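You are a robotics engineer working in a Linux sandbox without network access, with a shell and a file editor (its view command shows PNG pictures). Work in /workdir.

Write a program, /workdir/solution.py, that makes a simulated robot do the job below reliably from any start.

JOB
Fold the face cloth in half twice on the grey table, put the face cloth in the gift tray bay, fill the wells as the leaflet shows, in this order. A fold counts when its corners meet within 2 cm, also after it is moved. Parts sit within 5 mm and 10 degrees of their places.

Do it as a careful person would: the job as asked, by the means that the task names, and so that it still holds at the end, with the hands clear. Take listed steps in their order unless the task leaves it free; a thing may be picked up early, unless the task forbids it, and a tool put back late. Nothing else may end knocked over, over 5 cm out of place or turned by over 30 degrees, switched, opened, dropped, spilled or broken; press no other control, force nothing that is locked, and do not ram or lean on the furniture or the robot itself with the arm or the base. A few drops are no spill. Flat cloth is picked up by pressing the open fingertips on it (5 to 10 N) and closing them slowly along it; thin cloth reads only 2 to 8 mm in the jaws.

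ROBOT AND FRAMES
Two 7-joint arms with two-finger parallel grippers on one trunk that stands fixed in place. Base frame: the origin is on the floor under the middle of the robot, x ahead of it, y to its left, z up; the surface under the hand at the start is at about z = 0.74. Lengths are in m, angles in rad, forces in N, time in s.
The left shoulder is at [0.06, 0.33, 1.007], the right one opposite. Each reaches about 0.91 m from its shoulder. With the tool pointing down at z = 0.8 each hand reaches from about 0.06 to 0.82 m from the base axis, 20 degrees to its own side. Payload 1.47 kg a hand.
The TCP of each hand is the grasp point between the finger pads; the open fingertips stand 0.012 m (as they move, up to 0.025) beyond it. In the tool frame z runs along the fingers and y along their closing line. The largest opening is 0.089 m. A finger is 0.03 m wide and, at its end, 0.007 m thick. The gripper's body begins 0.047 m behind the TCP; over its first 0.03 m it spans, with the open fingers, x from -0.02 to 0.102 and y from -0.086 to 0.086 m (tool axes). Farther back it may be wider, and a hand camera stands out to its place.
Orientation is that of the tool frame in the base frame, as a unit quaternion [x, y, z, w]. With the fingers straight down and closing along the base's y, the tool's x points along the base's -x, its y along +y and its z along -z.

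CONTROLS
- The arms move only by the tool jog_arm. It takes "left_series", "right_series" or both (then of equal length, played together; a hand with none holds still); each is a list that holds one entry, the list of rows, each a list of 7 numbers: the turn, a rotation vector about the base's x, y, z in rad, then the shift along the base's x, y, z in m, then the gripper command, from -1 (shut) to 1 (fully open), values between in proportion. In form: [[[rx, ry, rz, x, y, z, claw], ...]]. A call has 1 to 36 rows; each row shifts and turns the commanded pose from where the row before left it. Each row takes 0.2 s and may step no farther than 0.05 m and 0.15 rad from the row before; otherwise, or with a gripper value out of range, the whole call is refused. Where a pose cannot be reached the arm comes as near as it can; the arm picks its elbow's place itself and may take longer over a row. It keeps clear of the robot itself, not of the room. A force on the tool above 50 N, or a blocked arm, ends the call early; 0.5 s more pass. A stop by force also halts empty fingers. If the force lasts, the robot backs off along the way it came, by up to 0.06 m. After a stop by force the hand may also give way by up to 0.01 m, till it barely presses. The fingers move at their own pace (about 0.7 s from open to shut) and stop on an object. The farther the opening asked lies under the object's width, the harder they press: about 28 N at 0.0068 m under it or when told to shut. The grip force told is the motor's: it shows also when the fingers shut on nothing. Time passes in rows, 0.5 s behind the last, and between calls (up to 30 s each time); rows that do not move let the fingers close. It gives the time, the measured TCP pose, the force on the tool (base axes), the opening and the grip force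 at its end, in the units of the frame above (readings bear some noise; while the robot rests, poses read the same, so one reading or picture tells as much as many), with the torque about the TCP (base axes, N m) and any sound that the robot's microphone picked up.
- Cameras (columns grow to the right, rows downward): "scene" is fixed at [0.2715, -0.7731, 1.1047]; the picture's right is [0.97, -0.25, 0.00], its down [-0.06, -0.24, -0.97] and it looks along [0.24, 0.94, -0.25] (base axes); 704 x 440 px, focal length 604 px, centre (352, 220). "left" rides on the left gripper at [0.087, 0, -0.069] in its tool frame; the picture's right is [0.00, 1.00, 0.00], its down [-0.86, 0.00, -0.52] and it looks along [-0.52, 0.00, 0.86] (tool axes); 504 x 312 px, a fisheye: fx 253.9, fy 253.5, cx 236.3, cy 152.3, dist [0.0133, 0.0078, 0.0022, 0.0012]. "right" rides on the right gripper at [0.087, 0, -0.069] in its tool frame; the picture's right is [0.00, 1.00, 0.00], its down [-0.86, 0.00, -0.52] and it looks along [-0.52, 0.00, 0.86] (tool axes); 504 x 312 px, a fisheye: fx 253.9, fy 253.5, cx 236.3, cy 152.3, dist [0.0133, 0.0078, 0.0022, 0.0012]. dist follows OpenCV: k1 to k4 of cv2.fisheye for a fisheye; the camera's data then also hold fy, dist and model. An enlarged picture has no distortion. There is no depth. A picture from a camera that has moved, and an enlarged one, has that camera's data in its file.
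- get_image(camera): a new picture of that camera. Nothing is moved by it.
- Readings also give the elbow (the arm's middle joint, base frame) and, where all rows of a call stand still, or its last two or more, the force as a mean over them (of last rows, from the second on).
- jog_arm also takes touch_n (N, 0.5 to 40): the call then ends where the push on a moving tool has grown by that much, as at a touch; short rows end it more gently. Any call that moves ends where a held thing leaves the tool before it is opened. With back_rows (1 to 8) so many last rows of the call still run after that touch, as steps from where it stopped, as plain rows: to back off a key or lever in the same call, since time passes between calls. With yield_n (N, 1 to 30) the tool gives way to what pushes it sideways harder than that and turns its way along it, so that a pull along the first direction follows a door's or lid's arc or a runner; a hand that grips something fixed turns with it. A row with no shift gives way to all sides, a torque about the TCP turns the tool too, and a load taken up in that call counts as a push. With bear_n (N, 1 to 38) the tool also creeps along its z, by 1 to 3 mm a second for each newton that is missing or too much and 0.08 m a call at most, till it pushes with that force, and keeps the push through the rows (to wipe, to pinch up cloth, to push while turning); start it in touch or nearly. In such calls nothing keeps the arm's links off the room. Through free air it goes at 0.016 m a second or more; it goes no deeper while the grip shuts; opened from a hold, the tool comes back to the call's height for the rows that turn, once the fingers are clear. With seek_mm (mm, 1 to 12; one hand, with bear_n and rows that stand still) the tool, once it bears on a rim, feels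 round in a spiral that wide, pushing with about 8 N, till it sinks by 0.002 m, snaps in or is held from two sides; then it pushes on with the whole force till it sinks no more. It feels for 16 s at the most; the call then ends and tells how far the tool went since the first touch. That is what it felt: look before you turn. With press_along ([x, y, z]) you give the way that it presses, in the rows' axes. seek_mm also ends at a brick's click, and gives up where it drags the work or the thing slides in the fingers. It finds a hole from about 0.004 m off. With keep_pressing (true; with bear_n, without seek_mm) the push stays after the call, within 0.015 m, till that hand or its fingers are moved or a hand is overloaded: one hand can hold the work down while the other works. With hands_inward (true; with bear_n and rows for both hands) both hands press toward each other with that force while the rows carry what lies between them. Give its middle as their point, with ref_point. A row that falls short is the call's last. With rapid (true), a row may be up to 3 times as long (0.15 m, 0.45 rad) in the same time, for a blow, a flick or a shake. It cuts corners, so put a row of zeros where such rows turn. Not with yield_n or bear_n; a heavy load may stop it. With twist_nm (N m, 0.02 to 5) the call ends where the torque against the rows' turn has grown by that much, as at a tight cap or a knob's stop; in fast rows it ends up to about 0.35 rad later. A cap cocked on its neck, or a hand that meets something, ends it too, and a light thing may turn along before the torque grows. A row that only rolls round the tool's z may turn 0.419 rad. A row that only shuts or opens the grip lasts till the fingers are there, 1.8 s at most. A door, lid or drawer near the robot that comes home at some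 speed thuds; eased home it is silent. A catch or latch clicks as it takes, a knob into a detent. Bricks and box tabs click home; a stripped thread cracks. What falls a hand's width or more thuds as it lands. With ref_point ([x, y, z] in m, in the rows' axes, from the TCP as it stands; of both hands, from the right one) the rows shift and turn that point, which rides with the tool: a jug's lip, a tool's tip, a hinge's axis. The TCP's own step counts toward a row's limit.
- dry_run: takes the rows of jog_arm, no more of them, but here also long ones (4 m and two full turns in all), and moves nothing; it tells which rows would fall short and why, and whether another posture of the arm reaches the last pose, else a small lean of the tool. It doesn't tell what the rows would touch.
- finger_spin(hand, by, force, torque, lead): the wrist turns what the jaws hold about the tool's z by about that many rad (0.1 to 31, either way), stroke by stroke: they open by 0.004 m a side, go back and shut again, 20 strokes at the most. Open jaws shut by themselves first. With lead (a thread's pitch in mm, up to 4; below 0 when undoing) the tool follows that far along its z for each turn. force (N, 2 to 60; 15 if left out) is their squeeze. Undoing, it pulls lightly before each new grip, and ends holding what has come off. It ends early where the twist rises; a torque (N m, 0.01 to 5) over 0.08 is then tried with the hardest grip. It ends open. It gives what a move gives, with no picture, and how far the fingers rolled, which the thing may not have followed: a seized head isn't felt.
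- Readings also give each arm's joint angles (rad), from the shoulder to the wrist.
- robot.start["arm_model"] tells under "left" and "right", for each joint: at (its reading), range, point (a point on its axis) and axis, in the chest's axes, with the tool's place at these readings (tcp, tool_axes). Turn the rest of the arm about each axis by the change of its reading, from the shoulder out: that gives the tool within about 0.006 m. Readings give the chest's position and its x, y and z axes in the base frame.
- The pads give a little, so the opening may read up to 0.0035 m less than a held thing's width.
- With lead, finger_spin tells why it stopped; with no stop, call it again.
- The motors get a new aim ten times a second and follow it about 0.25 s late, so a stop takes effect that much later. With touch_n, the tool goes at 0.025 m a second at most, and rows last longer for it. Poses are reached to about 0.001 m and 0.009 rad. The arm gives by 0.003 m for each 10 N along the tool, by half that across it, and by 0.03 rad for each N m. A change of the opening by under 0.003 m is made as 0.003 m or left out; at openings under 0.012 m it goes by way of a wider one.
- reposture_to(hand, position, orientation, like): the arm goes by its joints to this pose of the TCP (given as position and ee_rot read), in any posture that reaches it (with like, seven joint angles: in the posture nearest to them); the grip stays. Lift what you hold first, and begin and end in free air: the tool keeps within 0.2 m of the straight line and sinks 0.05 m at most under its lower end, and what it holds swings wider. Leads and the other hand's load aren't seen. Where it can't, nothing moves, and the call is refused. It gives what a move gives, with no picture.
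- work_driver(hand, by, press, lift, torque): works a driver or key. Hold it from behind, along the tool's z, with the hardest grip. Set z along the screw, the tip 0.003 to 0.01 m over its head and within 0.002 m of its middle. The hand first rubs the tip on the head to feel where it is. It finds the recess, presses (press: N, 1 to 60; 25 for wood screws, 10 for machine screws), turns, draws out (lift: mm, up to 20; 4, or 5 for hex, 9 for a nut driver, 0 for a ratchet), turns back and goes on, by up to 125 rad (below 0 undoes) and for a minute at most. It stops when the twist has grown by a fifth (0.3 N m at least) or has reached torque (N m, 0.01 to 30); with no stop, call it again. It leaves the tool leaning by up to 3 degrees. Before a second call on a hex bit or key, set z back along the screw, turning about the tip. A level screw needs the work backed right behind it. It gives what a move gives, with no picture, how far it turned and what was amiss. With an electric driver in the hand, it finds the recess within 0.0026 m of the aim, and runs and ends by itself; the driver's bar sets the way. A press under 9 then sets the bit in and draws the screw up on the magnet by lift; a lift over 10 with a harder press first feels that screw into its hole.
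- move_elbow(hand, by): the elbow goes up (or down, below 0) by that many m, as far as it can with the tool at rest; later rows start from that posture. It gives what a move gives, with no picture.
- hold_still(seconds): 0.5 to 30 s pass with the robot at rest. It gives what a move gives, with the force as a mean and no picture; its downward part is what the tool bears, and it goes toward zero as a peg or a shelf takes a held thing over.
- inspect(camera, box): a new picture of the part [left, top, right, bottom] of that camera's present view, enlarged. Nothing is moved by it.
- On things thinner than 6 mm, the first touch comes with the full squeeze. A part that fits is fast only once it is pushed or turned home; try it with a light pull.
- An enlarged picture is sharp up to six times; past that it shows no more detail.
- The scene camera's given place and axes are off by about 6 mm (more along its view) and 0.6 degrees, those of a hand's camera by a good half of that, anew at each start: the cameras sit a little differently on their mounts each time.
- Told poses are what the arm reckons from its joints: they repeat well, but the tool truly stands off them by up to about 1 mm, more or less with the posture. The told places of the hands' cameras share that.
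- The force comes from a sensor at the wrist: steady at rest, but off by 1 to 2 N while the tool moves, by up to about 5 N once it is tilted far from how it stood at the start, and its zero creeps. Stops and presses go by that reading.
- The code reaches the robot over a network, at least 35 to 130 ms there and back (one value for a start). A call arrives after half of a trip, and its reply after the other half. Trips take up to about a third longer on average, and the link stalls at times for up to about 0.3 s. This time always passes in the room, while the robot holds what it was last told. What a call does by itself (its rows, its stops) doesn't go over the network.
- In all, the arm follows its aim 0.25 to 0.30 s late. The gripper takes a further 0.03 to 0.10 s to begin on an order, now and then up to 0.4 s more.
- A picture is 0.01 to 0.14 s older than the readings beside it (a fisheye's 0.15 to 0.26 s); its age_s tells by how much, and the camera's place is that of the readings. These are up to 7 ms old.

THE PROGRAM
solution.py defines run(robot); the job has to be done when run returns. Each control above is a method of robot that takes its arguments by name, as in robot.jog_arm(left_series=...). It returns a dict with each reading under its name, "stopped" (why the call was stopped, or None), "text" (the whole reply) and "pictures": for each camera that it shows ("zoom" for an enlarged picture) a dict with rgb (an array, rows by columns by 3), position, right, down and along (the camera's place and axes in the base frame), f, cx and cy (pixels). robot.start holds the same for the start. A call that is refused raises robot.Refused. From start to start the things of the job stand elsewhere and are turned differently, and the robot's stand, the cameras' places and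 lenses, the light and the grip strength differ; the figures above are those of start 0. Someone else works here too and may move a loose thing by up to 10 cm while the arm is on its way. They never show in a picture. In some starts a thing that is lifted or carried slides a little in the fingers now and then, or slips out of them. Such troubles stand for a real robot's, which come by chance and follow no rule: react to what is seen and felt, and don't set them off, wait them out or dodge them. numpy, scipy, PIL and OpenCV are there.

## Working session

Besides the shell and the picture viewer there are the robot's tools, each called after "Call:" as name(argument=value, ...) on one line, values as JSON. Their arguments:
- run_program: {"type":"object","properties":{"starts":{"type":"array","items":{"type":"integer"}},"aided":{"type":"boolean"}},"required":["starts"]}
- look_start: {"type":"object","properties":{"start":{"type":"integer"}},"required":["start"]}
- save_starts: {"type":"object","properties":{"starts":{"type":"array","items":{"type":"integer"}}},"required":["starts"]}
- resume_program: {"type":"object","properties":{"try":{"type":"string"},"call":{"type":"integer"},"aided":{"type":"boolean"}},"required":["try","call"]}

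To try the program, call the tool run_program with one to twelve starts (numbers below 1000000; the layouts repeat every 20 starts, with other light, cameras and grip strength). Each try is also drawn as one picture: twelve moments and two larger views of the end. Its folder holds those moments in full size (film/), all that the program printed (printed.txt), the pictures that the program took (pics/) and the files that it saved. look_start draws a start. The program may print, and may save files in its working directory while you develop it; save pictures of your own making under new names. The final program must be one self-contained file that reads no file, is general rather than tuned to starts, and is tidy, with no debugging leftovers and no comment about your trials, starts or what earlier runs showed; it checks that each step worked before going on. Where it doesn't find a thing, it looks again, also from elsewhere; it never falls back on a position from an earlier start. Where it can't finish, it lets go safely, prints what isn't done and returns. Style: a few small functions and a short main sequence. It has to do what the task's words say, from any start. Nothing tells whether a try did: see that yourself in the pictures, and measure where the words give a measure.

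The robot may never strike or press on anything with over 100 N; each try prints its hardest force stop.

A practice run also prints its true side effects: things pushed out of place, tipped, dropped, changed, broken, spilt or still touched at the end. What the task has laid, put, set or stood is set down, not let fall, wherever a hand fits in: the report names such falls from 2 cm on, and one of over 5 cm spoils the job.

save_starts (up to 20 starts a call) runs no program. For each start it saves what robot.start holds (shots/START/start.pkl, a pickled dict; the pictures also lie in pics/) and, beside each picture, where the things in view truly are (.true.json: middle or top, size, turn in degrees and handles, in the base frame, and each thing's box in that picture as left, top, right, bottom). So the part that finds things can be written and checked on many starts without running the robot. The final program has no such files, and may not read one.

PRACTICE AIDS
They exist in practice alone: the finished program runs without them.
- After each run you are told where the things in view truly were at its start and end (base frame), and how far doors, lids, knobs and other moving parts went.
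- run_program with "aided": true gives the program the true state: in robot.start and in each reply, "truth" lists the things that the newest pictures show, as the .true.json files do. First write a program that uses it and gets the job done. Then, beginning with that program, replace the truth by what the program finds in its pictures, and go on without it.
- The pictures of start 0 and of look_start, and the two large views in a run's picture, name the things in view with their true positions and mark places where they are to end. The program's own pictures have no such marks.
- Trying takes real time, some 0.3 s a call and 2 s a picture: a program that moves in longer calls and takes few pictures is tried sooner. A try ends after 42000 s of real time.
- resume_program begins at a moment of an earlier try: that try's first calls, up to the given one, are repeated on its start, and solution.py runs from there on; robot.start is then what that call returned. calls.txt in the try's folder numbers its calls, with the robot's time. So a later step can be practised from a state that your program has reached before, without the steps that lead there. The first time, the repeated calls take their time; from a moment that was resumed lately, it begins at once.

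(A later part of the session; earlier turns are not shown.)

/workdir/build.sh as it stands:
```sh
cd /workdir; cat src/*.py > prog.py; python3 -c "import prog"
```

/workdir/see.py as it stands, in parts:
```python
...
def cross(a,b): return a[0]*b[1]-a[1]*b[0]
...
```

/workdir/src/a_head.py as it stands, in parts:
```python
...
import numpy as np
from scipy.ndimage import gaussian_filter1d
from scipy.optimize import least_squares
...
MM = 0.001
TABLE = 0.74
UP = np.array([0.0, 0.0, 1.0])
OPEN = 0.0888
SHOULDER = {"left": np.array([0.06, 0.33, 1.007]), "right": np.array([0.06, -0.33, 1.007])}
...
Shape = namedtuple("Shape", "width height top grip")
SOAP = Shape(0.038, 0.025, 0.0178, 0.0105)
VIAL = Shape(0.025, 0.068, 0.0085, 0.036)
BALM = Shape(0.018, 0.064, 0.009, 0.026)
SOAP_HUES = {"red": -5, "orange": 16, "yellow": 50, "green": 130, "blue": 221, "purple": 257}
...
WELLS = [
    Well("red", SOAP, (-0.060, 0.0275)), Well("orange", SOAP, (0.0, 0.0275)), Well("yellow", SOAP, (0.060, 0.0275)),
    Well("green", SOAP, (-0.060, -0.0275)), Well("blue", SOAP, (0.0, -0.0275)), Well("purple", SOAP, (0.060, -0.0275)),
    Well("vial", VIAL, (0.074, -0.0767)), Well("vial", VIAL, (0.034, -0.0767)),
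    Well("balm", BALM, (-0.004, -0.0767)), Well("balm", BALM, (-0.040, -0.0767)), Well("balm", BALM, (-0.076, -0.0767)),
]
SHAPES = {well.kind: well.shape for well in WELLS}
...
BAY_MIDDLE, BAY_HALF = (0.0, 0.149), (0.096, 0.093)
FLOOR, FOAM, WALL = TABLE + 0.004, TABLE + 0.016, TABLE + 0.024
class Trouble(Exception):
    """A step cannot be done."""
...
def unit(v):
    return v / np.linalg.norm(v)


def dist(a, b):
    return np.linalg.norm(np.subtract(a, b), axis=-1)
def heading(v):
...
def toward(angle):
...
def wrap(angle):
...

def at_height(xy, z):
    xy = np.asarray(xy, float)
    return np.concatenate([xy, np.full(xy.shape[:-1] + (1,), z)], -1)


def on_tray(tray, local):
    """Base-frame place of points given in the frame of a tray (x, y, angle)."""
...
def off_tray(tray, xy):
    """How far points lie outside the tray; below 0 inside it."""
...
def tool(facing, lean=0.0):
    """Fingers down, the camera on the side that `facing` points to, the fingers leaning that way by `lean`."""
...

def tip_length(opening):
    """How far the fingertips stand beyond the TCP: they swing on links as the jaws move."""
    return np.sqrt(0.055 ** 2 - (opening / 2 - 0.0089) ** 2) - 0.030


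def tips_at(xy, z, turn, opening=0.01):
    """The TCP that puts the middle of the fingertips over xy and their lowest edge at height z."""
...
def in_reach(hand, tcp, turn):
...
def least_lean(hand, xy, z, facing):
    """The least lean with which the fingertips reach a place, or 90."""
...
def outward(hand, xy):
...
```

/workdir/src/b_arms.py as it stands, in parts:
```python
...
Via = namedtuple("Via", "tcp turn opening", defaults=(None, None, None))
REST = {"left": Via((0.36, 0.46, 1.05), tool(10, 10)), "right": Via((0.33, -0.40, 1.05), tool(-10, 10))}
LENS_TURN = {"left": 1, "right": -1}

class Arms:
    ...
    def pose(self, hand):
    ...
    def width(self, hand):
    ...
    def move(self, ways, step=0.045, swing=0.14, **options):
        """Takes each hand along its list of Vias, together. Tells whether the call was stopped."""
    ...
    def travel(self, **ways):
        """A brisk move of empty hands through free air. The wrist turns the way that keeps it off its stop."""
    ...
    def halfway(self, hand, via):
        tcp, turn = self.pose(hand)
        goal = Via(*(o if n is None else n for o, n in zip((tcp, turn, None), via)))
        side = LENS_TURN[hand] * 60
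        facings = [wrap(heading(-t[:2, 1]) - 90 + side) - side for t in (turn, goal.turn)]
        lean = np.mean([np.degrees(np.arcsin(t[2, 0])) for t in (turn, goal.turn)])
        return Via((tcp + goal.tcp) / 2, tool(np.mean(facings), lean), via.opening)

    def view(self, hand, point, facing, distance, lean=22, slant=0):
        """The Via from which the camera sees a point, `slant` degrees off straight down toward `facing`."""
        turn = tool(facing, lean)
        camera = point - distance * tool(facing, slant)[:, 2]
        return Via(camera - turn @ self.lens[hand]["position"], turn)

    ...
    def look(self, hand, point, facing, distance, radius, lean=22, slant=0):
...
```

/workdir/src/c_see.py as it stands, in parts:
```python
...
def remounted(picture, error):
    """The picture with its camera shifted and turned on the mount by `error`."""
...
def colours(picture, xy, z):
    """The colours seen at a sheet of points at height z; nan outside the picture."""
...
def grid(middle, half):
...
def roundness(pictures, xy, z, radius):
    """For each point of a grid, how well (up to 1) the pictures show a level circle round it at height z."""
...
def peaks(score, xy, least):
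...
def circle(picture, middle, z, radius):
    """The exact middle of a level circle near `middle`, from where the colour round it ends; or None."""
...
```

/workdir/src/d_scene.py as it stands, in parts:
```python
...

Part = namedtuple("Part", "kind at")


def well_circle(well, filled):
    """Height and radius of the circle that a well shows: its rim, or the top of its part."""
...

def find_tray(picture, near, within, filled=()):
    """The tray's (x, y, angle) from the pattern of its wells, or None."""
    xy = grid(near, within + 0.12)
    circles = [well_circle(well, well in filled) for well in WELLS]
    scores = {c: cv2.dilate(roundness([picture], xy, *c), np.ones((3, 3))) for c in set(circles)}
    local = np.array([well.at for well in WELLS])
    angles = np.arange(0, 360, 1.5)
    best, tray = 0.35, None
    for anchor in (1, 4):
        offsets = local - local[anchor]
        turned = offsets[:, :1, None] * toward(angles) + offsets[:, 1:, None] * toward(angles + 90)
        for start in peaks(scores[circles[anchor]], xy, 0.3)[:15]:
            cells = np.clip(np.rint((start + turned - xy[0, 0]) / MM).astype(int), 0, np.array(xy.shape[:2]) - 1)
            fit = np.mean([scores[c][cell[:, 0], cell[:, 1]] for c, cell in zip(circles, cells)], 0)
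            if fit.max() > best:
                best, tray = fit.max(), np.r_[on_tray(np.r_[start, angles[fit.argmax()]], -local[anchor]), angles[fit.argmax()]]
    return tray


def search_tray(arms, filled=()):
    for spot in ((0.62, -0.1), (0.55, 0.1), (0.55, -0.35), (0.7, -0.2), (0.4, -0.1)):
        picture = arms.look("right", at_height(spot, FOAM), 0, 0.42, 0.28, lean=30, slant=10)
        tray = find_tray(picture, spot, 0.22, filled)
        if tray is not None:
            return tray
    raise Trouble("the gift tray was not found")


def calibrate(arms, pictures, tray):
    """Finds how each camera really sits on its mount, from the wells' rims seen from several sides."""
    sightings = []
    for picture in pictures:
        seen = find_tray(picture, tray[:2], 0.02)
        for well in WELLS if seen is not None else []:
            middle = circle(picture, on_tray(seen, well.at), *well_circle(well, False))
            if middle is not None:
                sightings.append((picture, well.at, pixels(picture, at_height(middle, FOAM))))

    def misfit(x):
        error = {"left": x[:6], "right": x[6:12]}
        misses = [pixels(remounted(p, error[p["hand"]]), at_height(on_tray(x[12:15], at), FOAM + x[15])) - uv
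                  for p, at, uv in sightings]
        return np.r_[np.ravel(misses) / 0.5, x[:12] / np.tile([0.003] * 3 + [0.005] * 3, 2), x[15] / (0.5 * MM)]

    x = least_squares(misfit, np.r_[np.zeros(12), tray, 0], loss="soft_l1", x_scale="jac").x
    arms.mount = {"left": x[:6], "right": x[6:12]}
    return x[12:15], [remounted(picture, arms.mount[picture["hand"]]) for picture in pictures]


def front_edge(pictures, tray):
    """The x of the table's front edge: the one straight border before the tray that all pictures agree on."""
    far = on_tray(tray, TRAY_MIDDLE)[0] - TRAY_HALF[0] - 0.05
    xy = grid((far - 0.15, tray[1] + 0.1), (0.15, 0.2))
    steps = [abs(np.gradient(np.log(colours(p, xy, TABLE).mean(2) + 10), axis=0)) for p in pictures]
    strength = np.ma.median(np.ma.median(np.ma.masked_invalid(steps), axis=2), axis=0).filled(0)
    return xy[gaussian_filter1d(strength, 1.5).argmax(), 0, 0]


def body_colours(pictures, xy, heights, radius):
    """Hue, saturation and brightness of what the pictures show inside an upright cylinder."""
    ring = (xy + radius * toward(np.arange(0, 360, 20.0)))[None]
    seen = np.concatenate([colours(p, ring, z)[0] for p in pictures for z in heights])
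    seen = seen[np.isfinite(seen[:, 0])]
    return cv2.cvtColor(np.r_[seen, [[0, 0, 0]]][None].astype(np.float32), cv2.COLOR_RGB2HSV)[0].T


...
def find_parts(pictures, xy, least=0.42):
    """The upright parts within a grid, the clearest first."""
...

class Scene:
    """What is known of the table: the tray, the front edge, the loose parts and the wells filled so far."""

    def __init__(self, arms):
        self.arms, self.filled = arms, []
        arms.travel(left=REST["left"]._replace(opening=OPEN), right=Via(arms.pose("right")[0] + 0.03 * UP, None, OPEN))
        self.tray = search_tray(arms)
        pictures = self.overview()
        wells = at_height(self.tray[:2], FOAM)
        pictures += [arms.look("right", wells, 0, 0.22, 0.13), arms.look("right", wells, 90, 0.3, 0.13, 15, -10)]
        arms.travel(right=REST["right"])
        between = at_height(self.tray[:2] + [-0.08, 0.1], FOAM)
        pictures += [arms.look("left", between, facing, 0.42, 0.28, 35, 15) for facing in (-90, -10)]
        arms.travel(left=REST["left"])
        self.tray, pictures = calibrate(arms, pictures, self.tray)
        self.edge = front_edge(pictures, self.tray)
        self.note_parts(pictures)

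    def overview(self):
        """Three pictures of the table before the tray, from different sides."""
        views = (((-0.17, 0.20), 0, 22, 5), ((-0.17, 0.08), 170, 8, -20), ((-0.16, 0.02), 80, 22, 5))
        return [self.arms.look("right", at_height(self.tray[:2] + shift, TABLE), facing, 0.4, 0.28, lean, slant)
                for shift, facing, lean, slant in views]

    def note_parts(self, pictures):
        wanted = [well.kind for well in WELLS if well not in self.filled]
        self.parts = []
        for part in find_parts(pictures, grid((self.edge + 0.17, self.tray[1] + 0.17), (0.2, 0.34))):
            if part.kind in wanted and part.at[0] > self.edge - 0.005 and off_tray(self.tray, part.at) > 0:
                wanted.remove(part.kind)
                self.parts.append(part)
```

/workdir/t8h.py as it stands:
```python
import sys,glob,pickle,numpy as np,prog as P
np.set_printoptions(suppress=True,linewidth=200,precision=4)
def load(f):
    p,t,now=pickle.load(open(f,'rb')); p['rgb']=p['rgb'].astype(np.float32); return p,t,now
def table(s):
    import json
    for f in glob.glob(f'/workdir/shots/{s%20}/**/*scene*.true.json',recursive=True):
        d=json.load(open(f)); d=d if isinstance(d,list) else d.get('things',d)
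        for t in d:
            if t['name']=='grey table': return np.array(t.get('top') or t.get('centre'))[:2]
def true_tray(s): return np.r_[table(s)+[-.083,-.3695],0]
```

View /workdir/v/a.png

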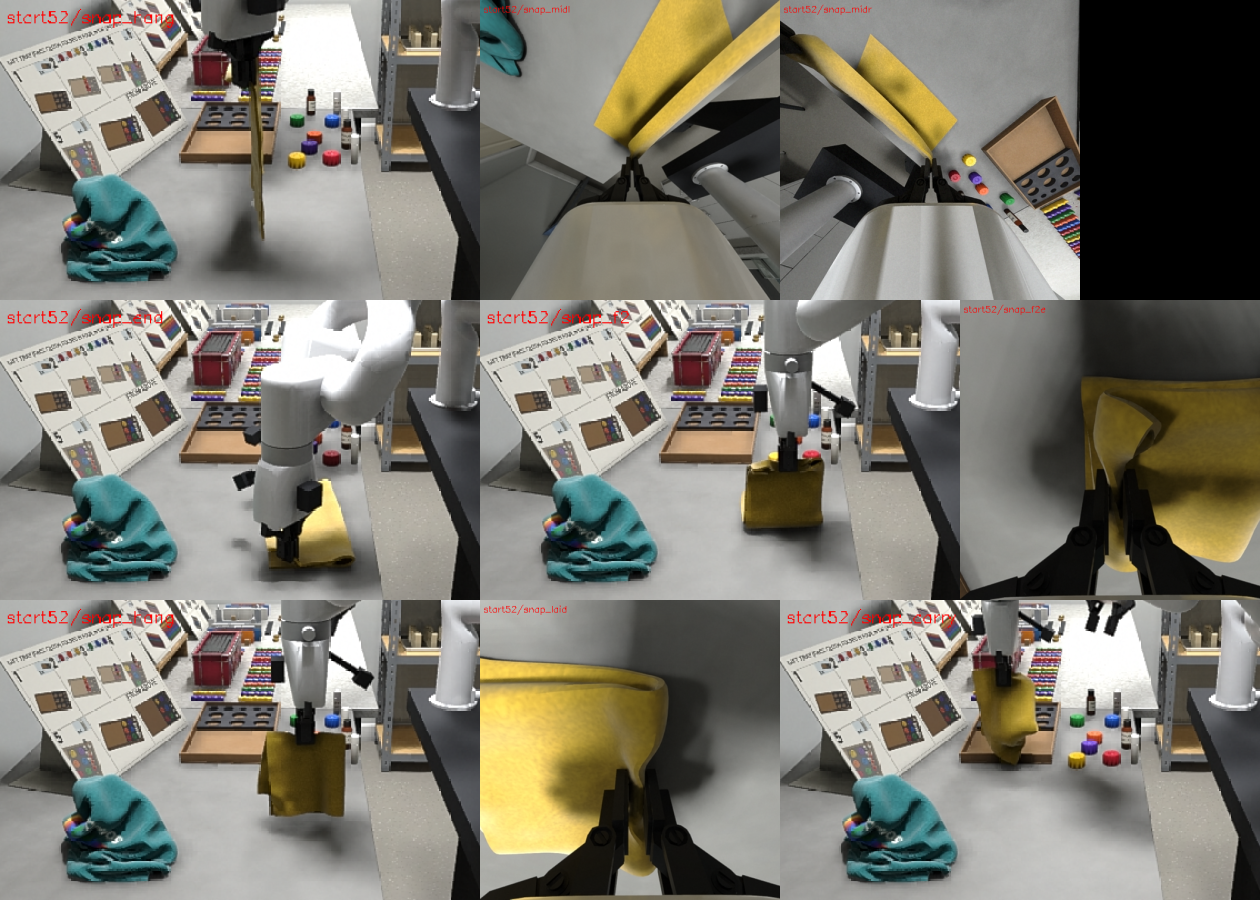

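```bash
cd /workdir && grep -h "^span" runs/008_start*/log.txt | cut -c1-110; python3 - <<'E'
import re
s=open('src/a_head.py').read()
s=s.replace("VIAL = Shape(0.025, 0.068, 0.0085, 0.036)","VIAL = Shape(0.025, 0.068, 0.0085, 0.044)").replace("BALM = Shape(0.018, 0.064, 0.009, 0.026)","BALM = Shape(0.018, 0.064, 0.009, 0.040)")
s=s.replace("from scipy.ndimage import gaussian_filter1d","from scipy.ndimage import gaussian_filter1d, maximum_filter1d")
s=s.replace('''def at_height(xy, z):
    xy = np.asarray(xy, float)
    return np.concatenate([xy, np.full(xy.shape[:-1] + (1,), z)], -1)''','''def cross(a, b):
    return a[..., 0] * b[..., 1] - a[..., 1] * b[..., 0]


def at_height(xy, z):
    xy = np.asarray(xy, float)
    return np.concatenate([xy, np.full(xy.shape[:-1] + (1,), z)], -1)''')
s=s.replace('''def tip_length(''','''def facing_and_lean(turn):
    return np.array([wrap(heading(-turn[:2, 1]) - 90), np.degrees(np.arcsin(turn[2, 0]))])


def tip_length(''')
open('src/a_head.py','w').write(s)

s=open('src/b_arms.py').read()
old=s[s.index("        side = LENS_TURN"):s.index("    def view(")]
s=s.replace(old,'''        facings, leans = np.transpose([facing_and_lean(turn), facing_and_lean(goal.turn)])
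        facings = wrap(facings - MIDDLE_FACING[hand]) + MIDDLE_FACING[hand]
        return Via((tcp + goal.tcp) / 2, tool(facings.mean(), leans.mean()), via.opening)

''').replace('LENS_TURN = {"left": 1, "right": -1}','MIDDLE_FACING = {"left": -60, "right": 50}')
open('src/b_arms.py','w').write(s)

s=open('src/d_scene.py').read()
old=s[s.index("def find_tray("):s.index("def calibrate(")]
s=s.replace(old,'''def find_tray(picture, near, within, filled=()):
    """The tray's (x, y, angle) from the pattern of its wells, or None. Given a rough angle, half of them will do."""
    xy = grid(near[:2], within + 0.12)
    circles = [well_circle(well, well in filled) for well in WELLS]
    scores = {c: roundness([picture], xy, *c) for c in set(circles)}
    lenient = {c: cv2.dilate(score, np.ones((3, 3))) for c, score in scores.items()}
    local = np.array([well.at for well in WELLS])
    angles = np.arange(0, 360, 1.5) if len(near) == 2 else near[2] + np.arange(-30, 31, 1.0)
    best, tray = 0.44 if len(near) == 2 else 0.27, None
    for anchor in (1, 4):
        offsets = local - local[anchor]
        turned = offsets[:, :1, None] * toward(angles) + offsets[:, 1:, None] * toward(angles + 90)
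        for start in peaks(scores[circles[anchor]], xy, 0.25)[:20]:
            cells = np.clip(np.rint((start + turned - xy[0, 0]) / MM).astype(int), 0, np.array(xy.shape[:2]) - 1)
            fits = np.mean([lenient[c][cell[:, 0], cell[:, 1]] for c, cell in zip(circles, cells)], 0)
            angle = angles[fits.argmax()]
            origin = on_tray(np.r_[start, angle], -local[anchor])
            if fits.max() > best and abs(origin - near[:2]).max() < within:
                best, tray = fits.max(), np.r_[origin, wrap(angle)]
    return tray


def search_tray(arms, filled=()):
    for spot in ((0.62, -0.1), (0.55, 0.1), (0.55, -0.35), (0.7, -0.2), (0.4, -0.1)):
        picture = arms.look("right", at_height(spot, FOAM), 0, 0.42, 0.28, lean=30, slant=10)
        tray = find_tray(picture, spot, 0.22, filled)
        if tray is not None:
            return tray
    raise Trouble("the gift tray was not found")


''')
s=s.replace("seen = find_tray(picture, tray[:2], 0.02)","seen = find_tray(picture, tray, 0.025)")
s=s.replace('loss="soft_l1"','loss="cauchy"').replace('''    x = least_squares(misfit, np.r_[np.zeros(12), tray, 0], loss="cauchy", x_scale="jac").x
''','''    x = np.r_[np.zeros(12), tray, 0]
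    for loss in ("soft_l1", "cauchy"):
        x = least_squares(misfit, x, loss=loss, f_scale=2, x_scale="jac").x
''')
old=s[s.index("def front_edge("):s.index("def body_colours(")]
s=s.replace(old,'''def front_edge(pictures, tray, nearest):
    """The x of the table's front edge: the straight border just before the nearest part that all pictures agree on."""
    xy = grid((nearest - 0.04, tray[1] + 0.15), (0.04, 0.25))
    steps = [abs(np.gradient(np.log(colours(p, xy, TABLE).mean(2) + 10), axis=0)) for p in pictures]
    strength = np.ma.median(np.ma.median(np.ma.masked_invalid(steps), axis=2), axis=0).filled(0)
    return xy[gaussian_filter1d(strength, 1.5).argmax(), 0, 0]


''')
old=s[s.index("class Scene:"):]
s=s.replace(old,'''class Scene:
    """What is known of the table: the tray, the front edge, the loose parts and the wells filled so far."""

    def __init__(self, arms):
        self.arms, self.filled = arms, []
        arms.travel(left=REST["left"]._replace(opening=OPEN), right=Via(arms.pose("right")[0] + 0.03 * UP, None, OPEN))
        self.tray = search_tray(arms)
        pictures = self.overview()
        wells = at_height(on_tray(self.tray, (0, -0.02)), FOAM)
        close = [arms.look("right", wells, facing, CLOSE, 0.13) for facing in (90, 0, -90)]
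        arms.travel(right=REST["right"])
        between = at_height(self.tray[:2] + [-0.08, 0.1], FOAM)
        pictures += [arms.look("left", between, facing, 0.42, 0.28, 35, 15) for facing in (-90, -10)]
        arms.travel(left=REST["left"])
        self.tray = calibrate(arms, pictures + close, self.tray)
        pictures = [remounted(picture, arms.mount[picture["hand"]]) for picture in pictures]
        self.note_parts(pictures)
        self.edge = front_edge(pictures, self.tray, min([part.at[0] for part in self.parts] + [self.tray[0] - 0.2]))

    def overview(self):
        """Three pictures of the table before the tray, from different sides."""
        views = (((-0.17, 0.20), 0, 22, 5), ((-0.17, 0.08), 170, 8, -20), ((-0.16, 0.02), 80, 22, 5))
        return [self.arms.look("right", at_height(self.tray[:2] + shift, TABLE), facing, 0.4, 0.28, lean, slant)
                for shift, facing, lean, slant in views]

    def note_parts(self, pictures):
        wanted = [well.kind for well in WELLS if well not in self.filled]
        self.parts = []
        for part in find_parts(pictures, grid(self.tray[:2] + [-0.13, 0.17], (0.2, 0.38))):
            if part.kind in wanted and off_tray(self.tray, part.at) > 0:
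                wanted.remove(part.kind)
                self.parts.append(part)

    def standing(self, but=None):
        """Place, radius and top of each part, loose or in its well."""
        parts = [(p.at, SHAPES[p.kind], TABLE) for p in self.parts if p is not but]
        parts += [(on_tray(self.tray, well.at), well.shape, FLOOR) for well in self.filled]
        return [(at, shape.width / 2, ground + shape.height) for at, shape, ground in parts]

''')
s=s.replace('''    return x[12:15], [remounted(picture, arms.mount[picture["hand"]]) for picture in pictures]''','''    return x[12:15]''')
s=s.replace('Part = namedtuple("Part", "kind at")','Part = namedtuple("Part", "kind at")\nCLOSE = 0.2  # parts and wells are sighted from the same distance, so that what is left of the camera\'s error cancels')
open('src/d_scene.py','w').write(s)
E
cat > src/e_parts.py <<'E'

# ---------------------------------------------------------------- moving the parts

def hand_points(shape, turn, opening):
    """Points on the fingers and on the rim of the part between them, from the middle of the part's foot."""
    tips = (shape.height - shape.grip + 0.015 * turn[2, 0]) * UP
    fingers = [[x, side * (opening / 2 + out * (0.007 + 0.45 * up)), -up]
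               for x in (-0.015, 0, 0.015) for side in (-1, 1) for out in (0, 1) for up in np.arange(0, 0.07, 0.015)]
    return tips + fingers @ turn.T, at_height(shape.width / 2 * toward(np.arange(0, 360, 30.0)), 0)


def best_facing(scene, part, lean, opening):
    """The facing that reaches a part and leaves the fingers most room beside the other parts and the tray."""
    def merit(facing):
        turn = tool(facing, lean)
        points = at_height(part.at, TABLE) + hand_points(SHAPES[part.kind], turn, opening)[0]
        gaps = [np.maximum(off_tray(scene.tray, points[:, :2]), points[:, 2] - WALL)]
        gaps += [np.maximum(dist(points[:, :2], at) - radius, points[:, 2] - top) for at, radius, top in scene.standing(part)]
        reached = in_reach("right", tips_at(part.at, TABLE + SHAPES[part.kind].height, turn), turn)
        return reached + min(np.min(gaps), 0.012) - 3e-5 * abs(facing)
    return max(range(-70, 121, 10), key=merit)


def sight_part(scene, part, facing):
    """Where a part stands exactly, seen from straight above; None if it is not there."""
    shape = SHAPES[part.kind]
    top = TABLE + shape.height
    picture = scene.arms.look("right", at_height(part.at, top), facing, CLOSE, 0.06)
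    for seen in find_parts([picture], grid(part.at, 0.045), 0.3):
        if seen.kind == part.kind and dist(seen.at, part.at) < 0.012:
            exact = circle(picture, seen.at, top - 0.012 * (shape is VIAL), shape.width / 2 - 0.7 * MM * (shape is SOAP))
            return seen.at if exact is None else exact
    return None


def holds(arms, shape):
    return 0.6 * shape.width < arms.width("right") < shape.width + 0.004


def pick(scene, part, lean):
    """Takes a part with the right hand. Gives the place of its foot in the tool frame, or None."""
    arms, shape = scene.arms, SHAPES[part.kind]
    opening = arms.asked["right"] = shape.width + 0.014
    facing = best_facing(scene, part, lean, opening)
    turn = tool(facing, lean)
    at = sight_part(scene, part, facing)
    if at is None:
        return None
    grasp = tips_at(at + 0.006 * turn[2, 0] * toward(facing), TABLE + shape.height - shape.grip, turn, shape.width)
    above = Via(at_height(grasp[:2], TABLE + 0.115), turn)
    arms.move({"right": [above, Via(grasp + (shape.grip + 0.006) * UP), Via()]})
    if not arms.move({"right": [Via(grasp, turn)]}, touch_n=4):
        arms.move({"right": [Via(grasp, turn, 0.0), Via()]})
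        if holds(arms, shape):
            scene.parts = [p for p in scene.parts if p is not part]
            tcp, turn = arms.pose("right")
            return (at_height(at, TABLE) - tcp) @ turn * [1, 0, 1]
    arms.move({"right": [Via(opening=opening), above]})
    return None


def foot_at(foot, xy, z, turn):
    return Via(at_height(xy, z) - turn @ foot, turn)


def foot_place(arms, foot):
    tcp, turn = arms.pose("right")
    return tcp + turn @ foot


def low_route(scene, shape, start, end, turns):
    """The places of a carried part's foot, one for each of the hand's turns, on the lowest way past all else."""
    points = np.array([np.vstack(hand_points(shape, turn, shape.width)) for turn in turns])
    share = np.linspace(0, 1, len(turns))[:, None]
    routes = []
    for bend in np.arange(-0.1, 0.11, 0.02):
        for skew in (0.6, 1, 1.7):
            line = start + share * (end - start) + bend * np.sin(np.pi * share ** skew) * toward(heading(end - start) + 90)
            xy = line[:, None] + points[..., :2]
            tops = [np.where(off_tray(scene.tray, xy) < 0.008, WALL, TABLE - 0.004)]
            tops += [np.where(dist(xy, at) < radius + 0.008, top, 0) for at, radius, top in scene.standing()]
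            z = maximum_filter1d((np.max(tops, 0) - points[..., 2]).max(1), 3) + 0.01
            cost = dist(line[1:], line[:-1]) @ (z[1:] - TABLE + 0.02) + (line[1:-1, 0] < scene.edge + 0.05).sum() * MM
            routes.append((cost, np.c_[line, z]))
    return min(routes, key=lambda route: route[0])[1]


def carry(scene, shape, foot, xy, turn):
    """Brings the held part low over xy, where a slip does least harm. Tells whether it is still held."""
    arms = scene.arms
    start = foot_place(arms, foot)[:2]
    count = 5 + int(dist(start, xy) / 0.022)
    turns = [tool(*angles) for angles in np.linspace(facing_and_lean(arms.pose("right")[1]), facing_and_lean(turn), count)]
    way = [foot_at(foot, place[:2], place[2], t) for place, t in zip(low_route(scene, shape, start, xy, turns), turns)]
    return not arms.move({"right": [way[0], *way, Via()]}, step=0.035) and holds(arms, shape)


def let_go(arms, shape):
    tcp, _ = arms.pose("right")
    arms.move({"right": [Via(opening=shape.width + 0.007), Via(), Via(at_height(tcp[:2], TABLE + 0.12))]})


def set_down(scene, kind, foot, xy):
    """Stands the held part on the table. Tells whether it got there."""
    arms, shape = scene.arms, SHAPES[kind]
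    turn = arms.pose("right")[1]
    arrived = carry(scene, shape, foot, xy, turn)
    if arrived:
        arms.move({"right": [foot_at(foot, xy, TABLE - 0.006, turn)]}, touch_n=3)
        scene.parts.append(Part(kind, xy))
    let_go(arms, shape)
    return arrived


def free_spot(scene, near, below_y=np.inf):
    """A roomy place on the table before the tray, and not far from `near`."""
    xy = grid((scene.edge + 0.1, scene.tray[1] + 0.08), (0.07, 0.16))[::4, ::4].reshape(-1, 2)
    room = [dist(xy, at) - radius for at, radius, _ in scene.standing()]
    room += [off_tray(scene.tray, xy), below_y - xy[:, 1] + 0.045]
    return xy[(np.minimum(np.min(room, 0), 0.045) - 0.03 * dist(xy, near)).argmax()]


def sight_well(scene, well, facing):
    """Where an empty well lies exactly, after bringing the tray's place up to date; None if it is not seen there."""
    picture = scene.arms.look("right", at_height(on_tray(scene.tray, well.at), FOAM), facing, CLOSE, 0.13)
    tray = find_tray(picture, scene.tray, 0.025, scene.filled)
    if tray is None:
        return None
    scene.tray = tray
    return circle(picture, on_tray(tray, well.at), *well_circle(well, False))


def insert(arms, foot, xy, turn):
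    """Lowers the held part into a well, feeling for it if it meets the rim. Tells whether it is in."""
    arms.move({"right": [foot_at(foot, xy, FOAM + 0.01, turn), Via()]}, step=0.02)
    miss = xy - foot_place(arms, foot)[:2]
    tcp, turn = arms.pose("right")
    over = tcp + at_height(miss, -0.002)
    arms.move({"right": [Via(over, turn), Via(over - (FOAM + 0.01 - FLOOR) * UP)]}, touch_n=3)
    if foot_place(arms, foot)[2] > FLOOR + 0.007:
        arms.move({"right": [Via()] * 3}, bear_n=6, seek_mm=5, press_along=[0, 0, -1])
    return foot_place(arms, foot)[2] < FLOOR + 0.007


def fill(scene, well):
    """One attempt to bring a part into its well. Tells whether it is in."""
    arms, facing = scene.arms, (scene.tray[2] + 90) % 180 - 90
    parts = [p for p in scene.parts if p.kind == well.kind]
    xy = sight_well(scene, well, facing) if parts else None
    if xy is None:
        return False
    part = min(parts, key=lambda p: dist(p.at, xy))
    lean = max(least_lean("right", xy, FLOOR + 0.03, facing),
               least_lean("right", part.at, TABLE + 0.03, outward("right", part.at)))
    foot = pick(scene, part, lean)
    if foot is None:
        return False
    arrived = carry(scene, well.shape, foot, xy, tool(facing, lean))
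    if arrived and not insert(arms, foot, xy, tool(facing, lean)):
        set_down(scene, well.kind, foot, free_spot(scene, xy))
        return False
    let_go(arms, well.shape)
    return arrived


def fill_wells(scene):
    for well in WELLS:
        for _ in range(2):
            if fill(scene, well):
                scene.filled.append(well)
                break
            scene.arms.asked["right"] = OPEN
            scene.tray = search_tray(scene.arms, scene.filled)
            scene.note_parts(scene.overview())
        else:
            print("not done: the well of a", well.kind)


def clear_room(scene, below_y):
    """Moves the parts that would stand in the way of the folding further to the right."""
    for _ in range(8):
        in_way = [p for p in scene.parts if p.at[1] > below_y + 0.06 * (SHAPES[p.kind] is SOAP)]
        if not in_way:
            return
        part = min(in_way, key=lambda p: p.at[1])
        foot = pick(scene, part, least_lean("right", part.at, TABLE + 0.03, outward("right", part.at)))
        if foot is None or not set_down(scene, part.kind, foot, free_spot(scene, part.at, below_y - 0.01)):
            scene.arms.asked["right"] = OPEN
            scene.note_parts(scene.overview())
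E
cat > src/f_cloth.py <<'E'


# ---------------------------------------------------------------- seeing the cloth

SIDE = 0.275
Corner = namedtuple("Corner", "at inward index doubt")
Patch = namedtuple("Patch", "middle along length width fill")


def cloth_outline(picture, near, within, z=TABLE + 0.004):
    """The outline of the largest yellow patch: anticlockwise, a point for each mm. None if there is no large one."""
    xy = grid(near, within)
    red, green, blue = np.moveaxis(np.nan_to_num(colours(picture, xy, z)), 2, 0)
    yellow = (red - blue > 0.28 * (red + 10)) & (green - blue > 0.62 * (red - blue)) & (green - blue < 1.15 * (red - blue))
    mask = cv2.morphologyEx(yellow.astype(np.uint8), cv2.MORPH_CLOSE, np.ones((3, 3)))
    contour = max(cv2.findContours(mask, cv2.RETR_EXTERNAL, cv2.CHAIN_APPROX_NONE)[0], key=cv2.contourArea, default=None)
    if contour is None or cv2.contourArea(contour) < 3000:
        return None
    line = gaussian_filter1d(xy[contour[:, 0, 1], contour[:, 0, 0]], 1.5, axis=0, mode="wrap")
    line = line[::int(np.sign(cross(line, np.roll(line, -1, 0)).sum()))]
    length = np.cumsum(dist(line, np.roll(line, 1, 0)))
    return np.transpose([np.interp(np.arange(0, length[-1], MM), length, c, period=length[-1]) for c in line.T])


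def straight(points):
    """Middle, direction and roughness of a run of points."""
    middle = points.mean(0)
    _, spread, axes = np.linalg.svd(points - middle, full_matrices=False)
    return middle, axes[0] * np.sign(axes[0] @ (points[-1] - points[0])), spread[1] / np.sqrt(len(points))


def find_corners(outline):
    """The corners of an outline. The cloth's own are sharp and square with straight sides: they leave little doubt."""
    def opening(u, v):
        return np.degrees(np.arctan2(cross(u, v), (u * v).sum(-1))) % 360

    angles = opening(np.roll(outline, -18, 0) - outline, np.roll(outline, 18, 0) - outline)
    corners = []
    for index in np.flatnonzero((angles < 135) & (-angles == maximum_filter1d(-angles, 31, mode="wrap"))):
        (p, u, rough_u), (q, v, rough_v) = (straight(outline[(index + way * np.arange(6, 45)) % len(outline)]) for way in (1, -1))
        if 25 < opening(u, v) < 150:
            tip = p + u * cross(q - p, v) / cross(u, v)
            blunt = dist(outline, tip).min()
            doubt = abs(opening(u, v) - 90) / 15 + blunt / 0.004 + max(rough_u, rough_v) / MM
            corners.append(Corner(tip if blunt < 0.006 else outline[index], heading(u + v), index, doubt))
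    return corners


def corner_near(outline, xy, within):
    corners = [c for c in find_corners(outline) if dist(c.at, xy) < within] if outline is not None else []
    return min(corners, key=lambda c: c.doubt, default=None)


def corner_pair(outline):
    """Two of the cloth's own corners with their whole edge lying open, the cloth to the left of it; or None."""
    corners = [c for c in find_corners(outline) if c.doubt < 2.6]
    pairs = [(a, b) for a in corners for b in corners
             if 0.88 < (b.index - a.index) % len(outline) * MM / SIDE < 1.15 and dist(a.at, b.at) > 0.7 * SIDE]
    return min(pairs, key=lambda p: p[0].doubt + p[1].doubt + abs(wrap(heading(p[1].at - p[0].at) - 80)) / 45, default=None)


def as_patch(outline, along):
    """The rectangle that an outline fits, measured along the side that is nearest to a direction."""
    steps = np.roll(outline, -10, 0) - outline
    angle = np.degrees(np.angle(np.sum((steps[:, 0] + 1j * steps[:, 1]) ** 4))) / 4
    angle += 90 * np.round(wrap(along - angle) / 90)
    axes = toward(np.array([angle, angle + 90]))
    low, high = np.percentile(outline @ axes.T, [6, 94], axis=0)
    area = cross(outline, np.roll(outline, -1, 0)).sum() / 2
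    return Patch((low + high) / 2 @ axes, angle, *(high - low), area / np.prod(np.ptp(outline @ axes.T, axis=0)))


def look_at_cloth(scene, near):
    """The cloth's outline from straight above. It is looked for round `near`, then further afield."""
    arms = scene.arms
    arms.asked["left"] = OPEN
    for shift in ((0, 0), (0, 0.2), (0.15, 0), (0, -0.2)):
        spot = np.add(near, shift)
        for _ in range(2):
            picture = arms.look("left", at_height(spot, TABLE), outward("left", spot) / 2, 0.42, 0.28, 25, 5)
            outline = cloth_outline(picture, spot, 0.27)
            if outline is None or abs(outline - spot).max() < 0.22:
                break
            spot = (outline.min(0) + outline.max(0)) / 2
        if outline is not None:
            return outline
    raise Trouble("the face cloth was not found")


# ---------------------------------------------------------------- folding the cloth

RIGHT_LEAN = 30
CORNER_INSET, CORNER_GAP = {"left": 0.02, "right": 0.02}, 0.04
CORNER_BACK = {"left": (0.02, 0.0145), "right": (0.034, 0.0145)}
END_INSET, END_GAP, END_BACK = 0.028, 0.05, 0.048
CARRY_INSET, CARRY_GAP, CARRY_FORCE = 0.035, 0.06, 9


def fingers_at(xy, height, turn, opening=None):
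    """The Via that puts the lowest edge of the fingertips over xy, at a height above the table."""
    low_edge = 0.012 * unit(turn[:2, 0]) * (turn[2, 0] > 0.15)
    return Via(tips_at(xy + low_edge, TABLE + height, turn, opening or 0.01), turn, opening)


def pinch(arms, hand, xy, turn, gap, force=7, top=0.012):
    """Presses the open fingertips on the cloth and closes them along it. Tells whether cloth is in the jaws."""
    arms.move({hand: [fingers_at(xy, top + 0.03, turn, gap), fingers_at(xy, top, turn, gap), Via()]})
    arms.move({hand: [fingers_at(xy, -0.01, turn, gap)]}, touch_n=5)
    arms.move({hand: [Via(), Via(opening=0.0), Via()]}, bear_n=force, press_along=[0, 0, -1])
    return has_cloth(arms, hand)


def has_cloth(arms, hand):
    return arms.width(hand) > 0.0012


def release(arms, hands, gap):
    arms.move({hand: [Via(opening=gap), Via(), Via(arms.pose(hand)[0] + 0.09 * UP)] for hand in hands})


def left_turn(xy, facing):
    return tool(facing, least_lean("left", xy, TABLE, facing))


def drag(scene, outline, about, shift, twist):
    """Slides the cloth by its leading part, so that the point `about` moves by `shift` and the rest trails flat."""
    arms, contour = scene.arms, outline.astype(np.float32)
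    spots = grid(outline.mean(0), 0.15)[::5, ::5].reshape(-1, 2)
    depth = np.array([cv2.pointPolygonTest(contour, tuple(spot), True) for spot in spots])
    start = spots[((spots - about) @ unit(shift) - 3 * np.maximum(0.035 - depth, 0)).argmax()]
    end = about + shift + dist(start, about) * toward(heading(start - about) + twist)
    end[0] = max(end[0], scene.edge + 0.04)
    facing = heading(end - start) % 180 - 90
    arms.travel(left=fingers_at(start, 0.12, left_turn(start, facing), 0.05))
    if pinch(arms, "left", start, left_turn(start, facing), 0.05, top=0.04):
        arms.move({"left": [fingers_at(start + 0.1 * (end - start), 0.03, left_turn(start, facing)),
                            fingers_at(end, 0.025, left_turn(end, facing + twist))]}, step=0.035)
    release(arms, ["left"], 0.05)
    return outline.mean(0) + end - start


def corner_turns(angle, left_lean=0):
    """How the hands stand at the ends of an edge that runs at `angle`: each closes along its corner's diagonal."""
    return {"left": tool(angle - 135, left_lean), "right": tool(angle - 45, RIGHT_LEAN)}


def can_take(scene, right, left):
    angle = heading(left.at - right.at)
    turns = corner_turns(angle)
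    return (abs(wrap(angle - 85)) < 30 and off_tray(scene.tray, right.at) > 0.04 and
            all(corner.at[0] > scene.edge + 0.02 and
                in_reach(hand, *fingers_at(corner.at + CORNER_INSET[hand] * toward(corner.inward), 0, turns[hand])[:2])
                for hand, corner in (("right", right), ("left", left))))


def take_corners(arms, right, left):
    """Pinches up a corner with each hand, after a close look at it. Tells whether both are held."""
    corners, turns = {"right": right, "left": left}, corner_turns(heading(left.at - right.at))
    arms.travel(**{hand: fingers_at(c.at, 0.14, turns[hand], CORNER_GAP) for hand, c in corners.items()})
    arms.move({hand: [fingers_at(c.at + 0.02 * toward(c.inward), 0.055, turns[hand], CORNER_GAP), Via()] for hand, c in corners.items()})
    for hand, corner in corners.items():
        picture = arms.picture(hand, at_height(corner.at, TABLE), 0.08)
        corner = corner_near(cloth_outline(picture, corner.at, 0.1), corner.at, 0.02)
        if corner is None or not pinch(arms, hand, corner.at + CORNER_INSET[hand] * toward(corner.inward), turns[hand], CORNER_GAP):
            return False
    return True


def first_fold(scene, start):
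    """Hangs the cloth from two corners, lays its lower half on the table from `start` toward the robot and brings
    the held corners down on the lower ones. Tells whether all of that went through."""
    arms, span = scene.arms, 0.75 * SIDE

    def along(*stations, left_lean=0):
        turns = corner_turns(90, left_lean)
        return {hand: [fingers_at(start + [x, span * (hand == "left")], height, turns[hand]) for x, height in stations]
                for hand in turns}

    def held():
        return all(has_cloth(arms, hand) for hand in SHOULDER)

    rise = {hand: [Via(arms.pose(hand)[0] + 0.04 * UP)] + way for hand, way in along((0, 0.15), (0.03, 0.29)).items()}
    if arms.move(rise, step=0.04) or not held():
        return False
    before = arms.pose("left")[0]
    taut = arms.move({"left": [Via(before + [0, 0.07, 0])]}, touch_n=2)
    span += arms.pose("left")[0][1] - before[1] - 0.005
    if not taut or not held() or arms.move(along((0.04, 0.255), (-0.04, 0.21), (-0.11, 0.15), (-0.185, 0.085)), step=0.03):
        return False
    if arms.move(along((-0.14, 0.095), (-0.11, 0.09), (-0.11, 0.09), left_lean=15), step=0.03) or not held():
        return False
    lower = {}
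    for hand in SHOULDER:
        xy = start + [0.015, span + 0.014 if hand == "left" else -0.014]
        corner = corner_near(cloth_outline(arms.picture(hand, at_height(xy, TABLE), 0.1), xy, 0.1), xy, 0.05)
        if corner is None:
            return False
        lower[hand] = corner.at
    angle = heading(lower["left"] - lower["right"])
    ahead, turns = toward(angle - 90), corner_turns(angle)
    goal = {hand: lower[hand] - back * ahead + inward * toward(angle) * (1 if hand == "right" else -1)
            for hand, (back, inward) in CORNER_BACK.items()}
    slack = span - dist(*goal.values())
    goal = {hand: xy + min(slack + 0.004, 0) / 2 * toward(angle) * (1 if hand == "left" else -1) for hand, xy in goal.items()}
    stopped = arms.move({hand: [fingers_at(goal[hand] - back * ahead, height, turns[hand])
                                for back, height in ((0.025, 0.06), (0.005, 0.03), (0, 0.012))] for hand in goal}, step=0.025)
    return not stopped and held()


def second_fold(scene, strip):
    """Hangs the strip from one end, lays its lower half and brings the held end down on the lower one."""
    arms, out = scene.arms, toward(strip.along)
    turn = tool(strip.along - 90)
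    start = strip.middle + out * (strip.length / 2 - END_INSET)
    arms.travel(left=fingers_at(start, 0.1, turn, END_GAP))
    if not pinch(arms, "left", start, turn, END_GAP):
        return False
    stations = ((-0.01, 0.05), (-0.05, 0.17), (-0.04, 0.26), (0.03, 0.26), (0.03, 0.225), (-0.04, 0.185), (-0.11, 0.135),
                (-0.165, 0.075), (-0.125, 0.085), (-0.1, 0.08), (-0.1, 0.08))
    if arms.move({"left": [fingers_at(start + s * out, height, turn) for s, height in stations]}, step=0.03) or not has_cloth(arms, "left"):
        return False
    xy = start + 0.01 * out - 0.5 * strip.width * toward(strip.along + 90)
    corner = corner_near(cloth_outline(arms.picture("left", at_height(xy, TABLE), 0.12), xy, 0.12), xy, 0.06)
    if corner is None:
        return False
    angle = corner.inward - 135
    goal = corner.at + 0.5 * strip.width * toward(angle + 90) - END_BACK * toward(angle)
    way = [fingers_at(goal - back * toward(angle), height, tool(angle - 90)) for back, height in ((0.025, 0.06), (0.005, 0.03), (0, 0.016))]
    return not arms.move({"left": way}, step=0.025) and has_cloth(arms, "left")


def into_bay(scene, square):
    """Hangs the folded cloth from its open ends and lays it in the bay, fold first."""
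    arms, angle = scene.arms, scene.tray[2] + 90
    start = square.middle + toward(square.along) * (square.length / 2 - CARRY_INSET)
    turn = left_turn(start, square.along - 90)
    arms.travel(left=fingers_at(start, 0.1, turn, CARRY_GAP))
    if not pinch(arms, "left", start, turn, CARRY_GAP, CARRY_FORCE, 0.025):
        return False
    goal = on_tray(scene.tray, BAY_MIDDLE) + toward(angle) * (square.length / 2 - CARRY_INSET - 0.02)
    there = left_turn(goal - 0.09 * toward(angle), angle - 90)
    way = [fingers_at(start - s * toward(square.along), height, turn) for s, height in ((0.005, 0.04), (0.04, 0.1), (0.07, 0.145))]
    way += [fingers_at(goal - s * toward(angle), height, there) for s, height in ((0.09, 0.145), (0.085, 0.1), (0.045, 0.07), (0.01, 0.04), (0, 0.026))]
    return not arms.move({"left": way}, step=0.03) and has_cloth(arms, "left")


def fold_cloth(scene):
    arms = scene.arms
    start = np.array([scene.edge + 0.145, scene.tray[1] + 0.355])
    clear_room(scene, start[1] - 0.12)
    arms.travel(right=REST["right"]._replace(opening=OPEN))
    near = start + [0.06, 0.04]
    for _ in range(4):
        outline = look_at_cloth(scene, near)
        pair = corner_pair(outline)
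        if pair and can_take(scene, *pair):
            done = take_corners(arms, *pair) and first_fold(scene, start)
            release(arms, SHOULDER, CORNER_GAP + 0.01)
            arms.travel(right=REST["right"], left=Via())
            near = start + [-0.05, 0.12]
            if done:
                break
        elif pair:
            twist = np.clip(wrap(80 - heading(pair[1].at - pair[0].at)), -45, 45)
            near = drag(scene, outline, pair[0].at, start + [-0.01, -0.015] - pair[0].at, twist)
        else:
            near = drag(scene, outline, outline.mean(0), np.array([-0.06, 0.11]), 0)
    else:
        raise Trouble("the first fold")
    strip = as_patch(look_at_cloth(scene, near), 90)
    done = second_fold(scene, strip)
    release(arms, ["left"], END_GAP + 0.01)
    square = as_patch(look_at_cloth(scene, strip.middle + [0, 0.05]), 90)
    into_bay(scene, square)
    release(arms, ["left"], CARRY_GAP + 0.005)
    as_patch(look_at_cloth(scene, on_tray(scene.tray, BAY_MIDDLE)), 90)
    arms.travel(left=REST["left"])
E
sh build.sh && cat > t10.py <<'E'
from t8h import *
import time
class A: pass
for s in (0,1,6,7,9,12):
    fs=[f for f in sorted(glob.glob(f'runs/014_start{s}/pic_*.pkl')) if 9<=int(f[-7:-4])<=23]
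    pics=[load(f)[0] for f in fs]; tr=true_tray(s); t0=time.time()
    print(s,[P.find_tray(load(f)[0],(0.62,-0.1),0.22) for f in sorted(glob.glob(f'runs/014_start{s}/pic_*.pkl'))[:2]])
    a=A(); t=P.calibrate(a,pics,tr+[0.004,0.003,1]); pics=[P.remounted(p,a.mount[p['hand']]) for p in pics]
    sc=P.Scene.__new__(P.Scene); sc.tray=t; sc.filled=[]; sc.note_parts(pics[:3]+pics[5:])
    e=P.front_edge(pics,t,min(p.at[0] for p in sc.parts))
    print('  ',(t-tr)*[1000,1000,1],len(sc.parts),'edge',e-(table(s)[0]-.37),'%.1fs'%(time.time()-t0))
    o=P.cloth_outline(pics[0],table(s)+[-.15,0],0.27); print('  ',[(c.at-table(s),round(c.inward),round(c.doubt,1)) for c in P.find_corners(o)],P.corner_pair(o))
E
python3 t10.py
```

```text
span 0.2553 [0.1, -1.7, 0.0] [-0.2, 1.8, -0.3] 0.0043 0.0036 stopped in row 2 (left hand): the force on the to
span 0.24660000000000004 [0.1, -1.3, -0.1] [-0.1, 1.1, -0.4] 0.0051 0.0036 stopped in row 2 (left hand): the f
span 0.2568 [0.1, -1.5, -0.3] [-0.3, 0.9, -0.2] 0.0048 0.0039 stopped in row 2 (left hand): the force on the t
span 0.24980000000000002 [0.4, -1.7, 0.0] [-0.1, 1.5, -0.3] 0.0043 0.0036 stopped in row 2 (left hand): the fo
span 0.2604 [-0.1, -0.2, -0.3] [0.2, 0.2, -0.1] 0.0043 0.0 None
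span 0.24950000000000006 [0.0, -1.0, -0.5] [0.1, 1.2, -0.3] 0.0048 0.0036 stopped in row 2 (left hand): the fo
span 0.2599 [0.0, 0.2, -0.4] [-0.4, 1.5, 1.4] 0.0048 0.0 None
span 0.2527 [0.5, -2.2, 0.0] [-0.5, 1.6, 0.1] 0.0048 0.0036 stopped in row 2 (left hand): the force on the too
0 [array([ 0.627 , -0.0565,  0.    ]), array([ 0.626 , -0.0535,  0.    ])]
   [ 1.2834 -3.258  -0.3057] 10 edge -0.002716609407004744 2.2s
   [(array([-0.2052,  0.0052]), 14, np.float64(7.6)), (array([-0.1711, -0.1228]), 59, np.float64(1.7)), (array([-0.0757, -0.0838]), 143, np.float64(3.5)), (array([-0.0395,  0.0825]), -147, np.float64(1.7))] (Corner(at=array([0.5379, 0.1882]), inward=np.float64(58.590811694227106), index=np.int64(134), doubt=np.float64(1.659558801987033)), Corner(at=array([0.6695, 0.3935]), inward=np.float64(-147.04578454413405), index=np.int64(408), doubt=np.float64(1.6559769082983253)))
1 [array([ 0.723 , -0.1565,  0.    ]), array([   0.723 ,   -0.1545, -180.    ])]
   [-0.2224 -1.3336 -0.1228] 10 edge -0.0032223854180953304 1.9s
   [(array([-0.2076,  0.009 ]), 13, np.float64(7.6)), (array([-0.1729, -0.1208]), 59, np.float64(1.5)), (array([-0.0785, -0.0817]), 143, np.float64(3.4)), (array([-0.0435,  0.0835]), -147, np.float64(1.7)), (array([-0.1784,  0.1321]), -81, np.float64(3.6))] (Corner(at=array([0.6361, 0.0902]), inward=np.float64(59.02584544326271), index=np.int64(136), doubt=np.float64(1.4801696335627137)), Corner(at=array([0.7655, 0.2945]), inward=np.float64(-146.57944899294944), index=np.int64(408), doubt=np.float64(1.6730999822731496)))
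6 [array([ 0.724 , -0.0655,  0.    ]), array([ 0.724 , -0.0655,  0.    ])]
   [0.6773 0.2267 0.3713] 11 edge -0.004322670013869823 2.0s
   [(array([-0.2092,  0.0056]), 14, np.float64(7.7)), (array([-0.1736, -0.1218]), 59, np.float64(1.7)), (array([-0.0794, -0.0821]), 144, np.float64(3.6)), (array([-0.0462,  0.0829]), -146, np.float64(1.6)), (array([-0.1829,  0.1286]), -72, np.float64(3.9))] (Corner(at=array([0.6354, 0.1892]), inward=np.float64(59.00759598508642), index=np.int64(133), doubt=np.float64(1.6666600944234138)), Corner(at=array([0.7628, 0.3939]), inward=np.float64(-146.36133990203146), index=np.int64(405), doubt=np.float64(1.5644170887999986)))
7 [array([ 0.621 , -0.1135,  0.    ]), array([ 0.618 , -0.1105,  0.    ])]
   [ 1.5559 -0.8458  0.2716] 9 edge -0.0014441077701261018 1.9s
   [(array([-0.2081,  0.0057]), 13, np.float64(7.8)), (array([-0.1731, -0.1231]), 59, np.float64(1.7)), (array([-0.0803, -0.0837]), 144, np.float64(3.5)), (array([-0.0473,  0.0794]), -146, np.float64(1.5))] (Corner(at=array([0.5359, 0.1379]), inward=np.float64(59.481417751910854), index=np.int64(130), doubt=np.float64(1.7362940994144171)), Corner(at=array([0.6617, 0.3404]), inward=np.float64(-146.18029933041953), index=np.int64(399), doubt=np.float64(1.5162921384012455)))
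9 [array([ 0.627 , -0.1125,  0.    ]), array([ 0.63  , -0.1135,  0.    ])]
   [ 2.1532 -0.2791  0.2764] 10 edge -0.003846805951380816 1.8s
   [(array([-0.2084,  0.0025]), 16, np.float64(7.3)), (array([-0.1722, -0.1208]), 59, np.float64(1.6)), (array([-0.0784, -0.0813]), 144, np.float64(3.4)), (array([-0.0453,  0.0832]), -146, np.float64(1.7)), (array([-0.1853,  0.1231]), -61, np.float64(3.4))] (Corner(at=array([0.5368, 0.1402]), inward=np.float64(59.25104294628938), index=np.int64(135), doubt=np.float64(1.576096664223569)), Corner(at=array([0.6637, 0.3442]), inward=np.float64(-146.14933040712347), index=np.int64(406), doubt=np.float64(1.6826474488524925)))
12 [array([ 0.625 , -0.1615,  0.    ]), None]
   [ 1.9726 -2.2469  0.025 ] 10 edge -0.002027417280917543 1.9s
   [(array([-0.2064,  0.0024]), 15, np.float64(7.5)), (array([-0.1712, -0.1231]), 59, np.float64(1.8)), (array([-0.0767, -0.0833]), 143, np.float64(3.6)), (array([-0.0411,  0.0833]), -146, np.float64(1.5)), (array([-0.1616,  0.1289]), -92, np.float64(3.7))] (Corner(at=array([0.5378, 0.0879]), inward=np.float64(58.990077609266095), index=np.int64(135), doubt=np.float64(1.7624751910960437)), Corner(at=array([0.6679, 0.2943]), inward=np.float64(-146.37396399729084), index=np.int64(409), doubt=np.float64(1.5349231438295132)))
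```

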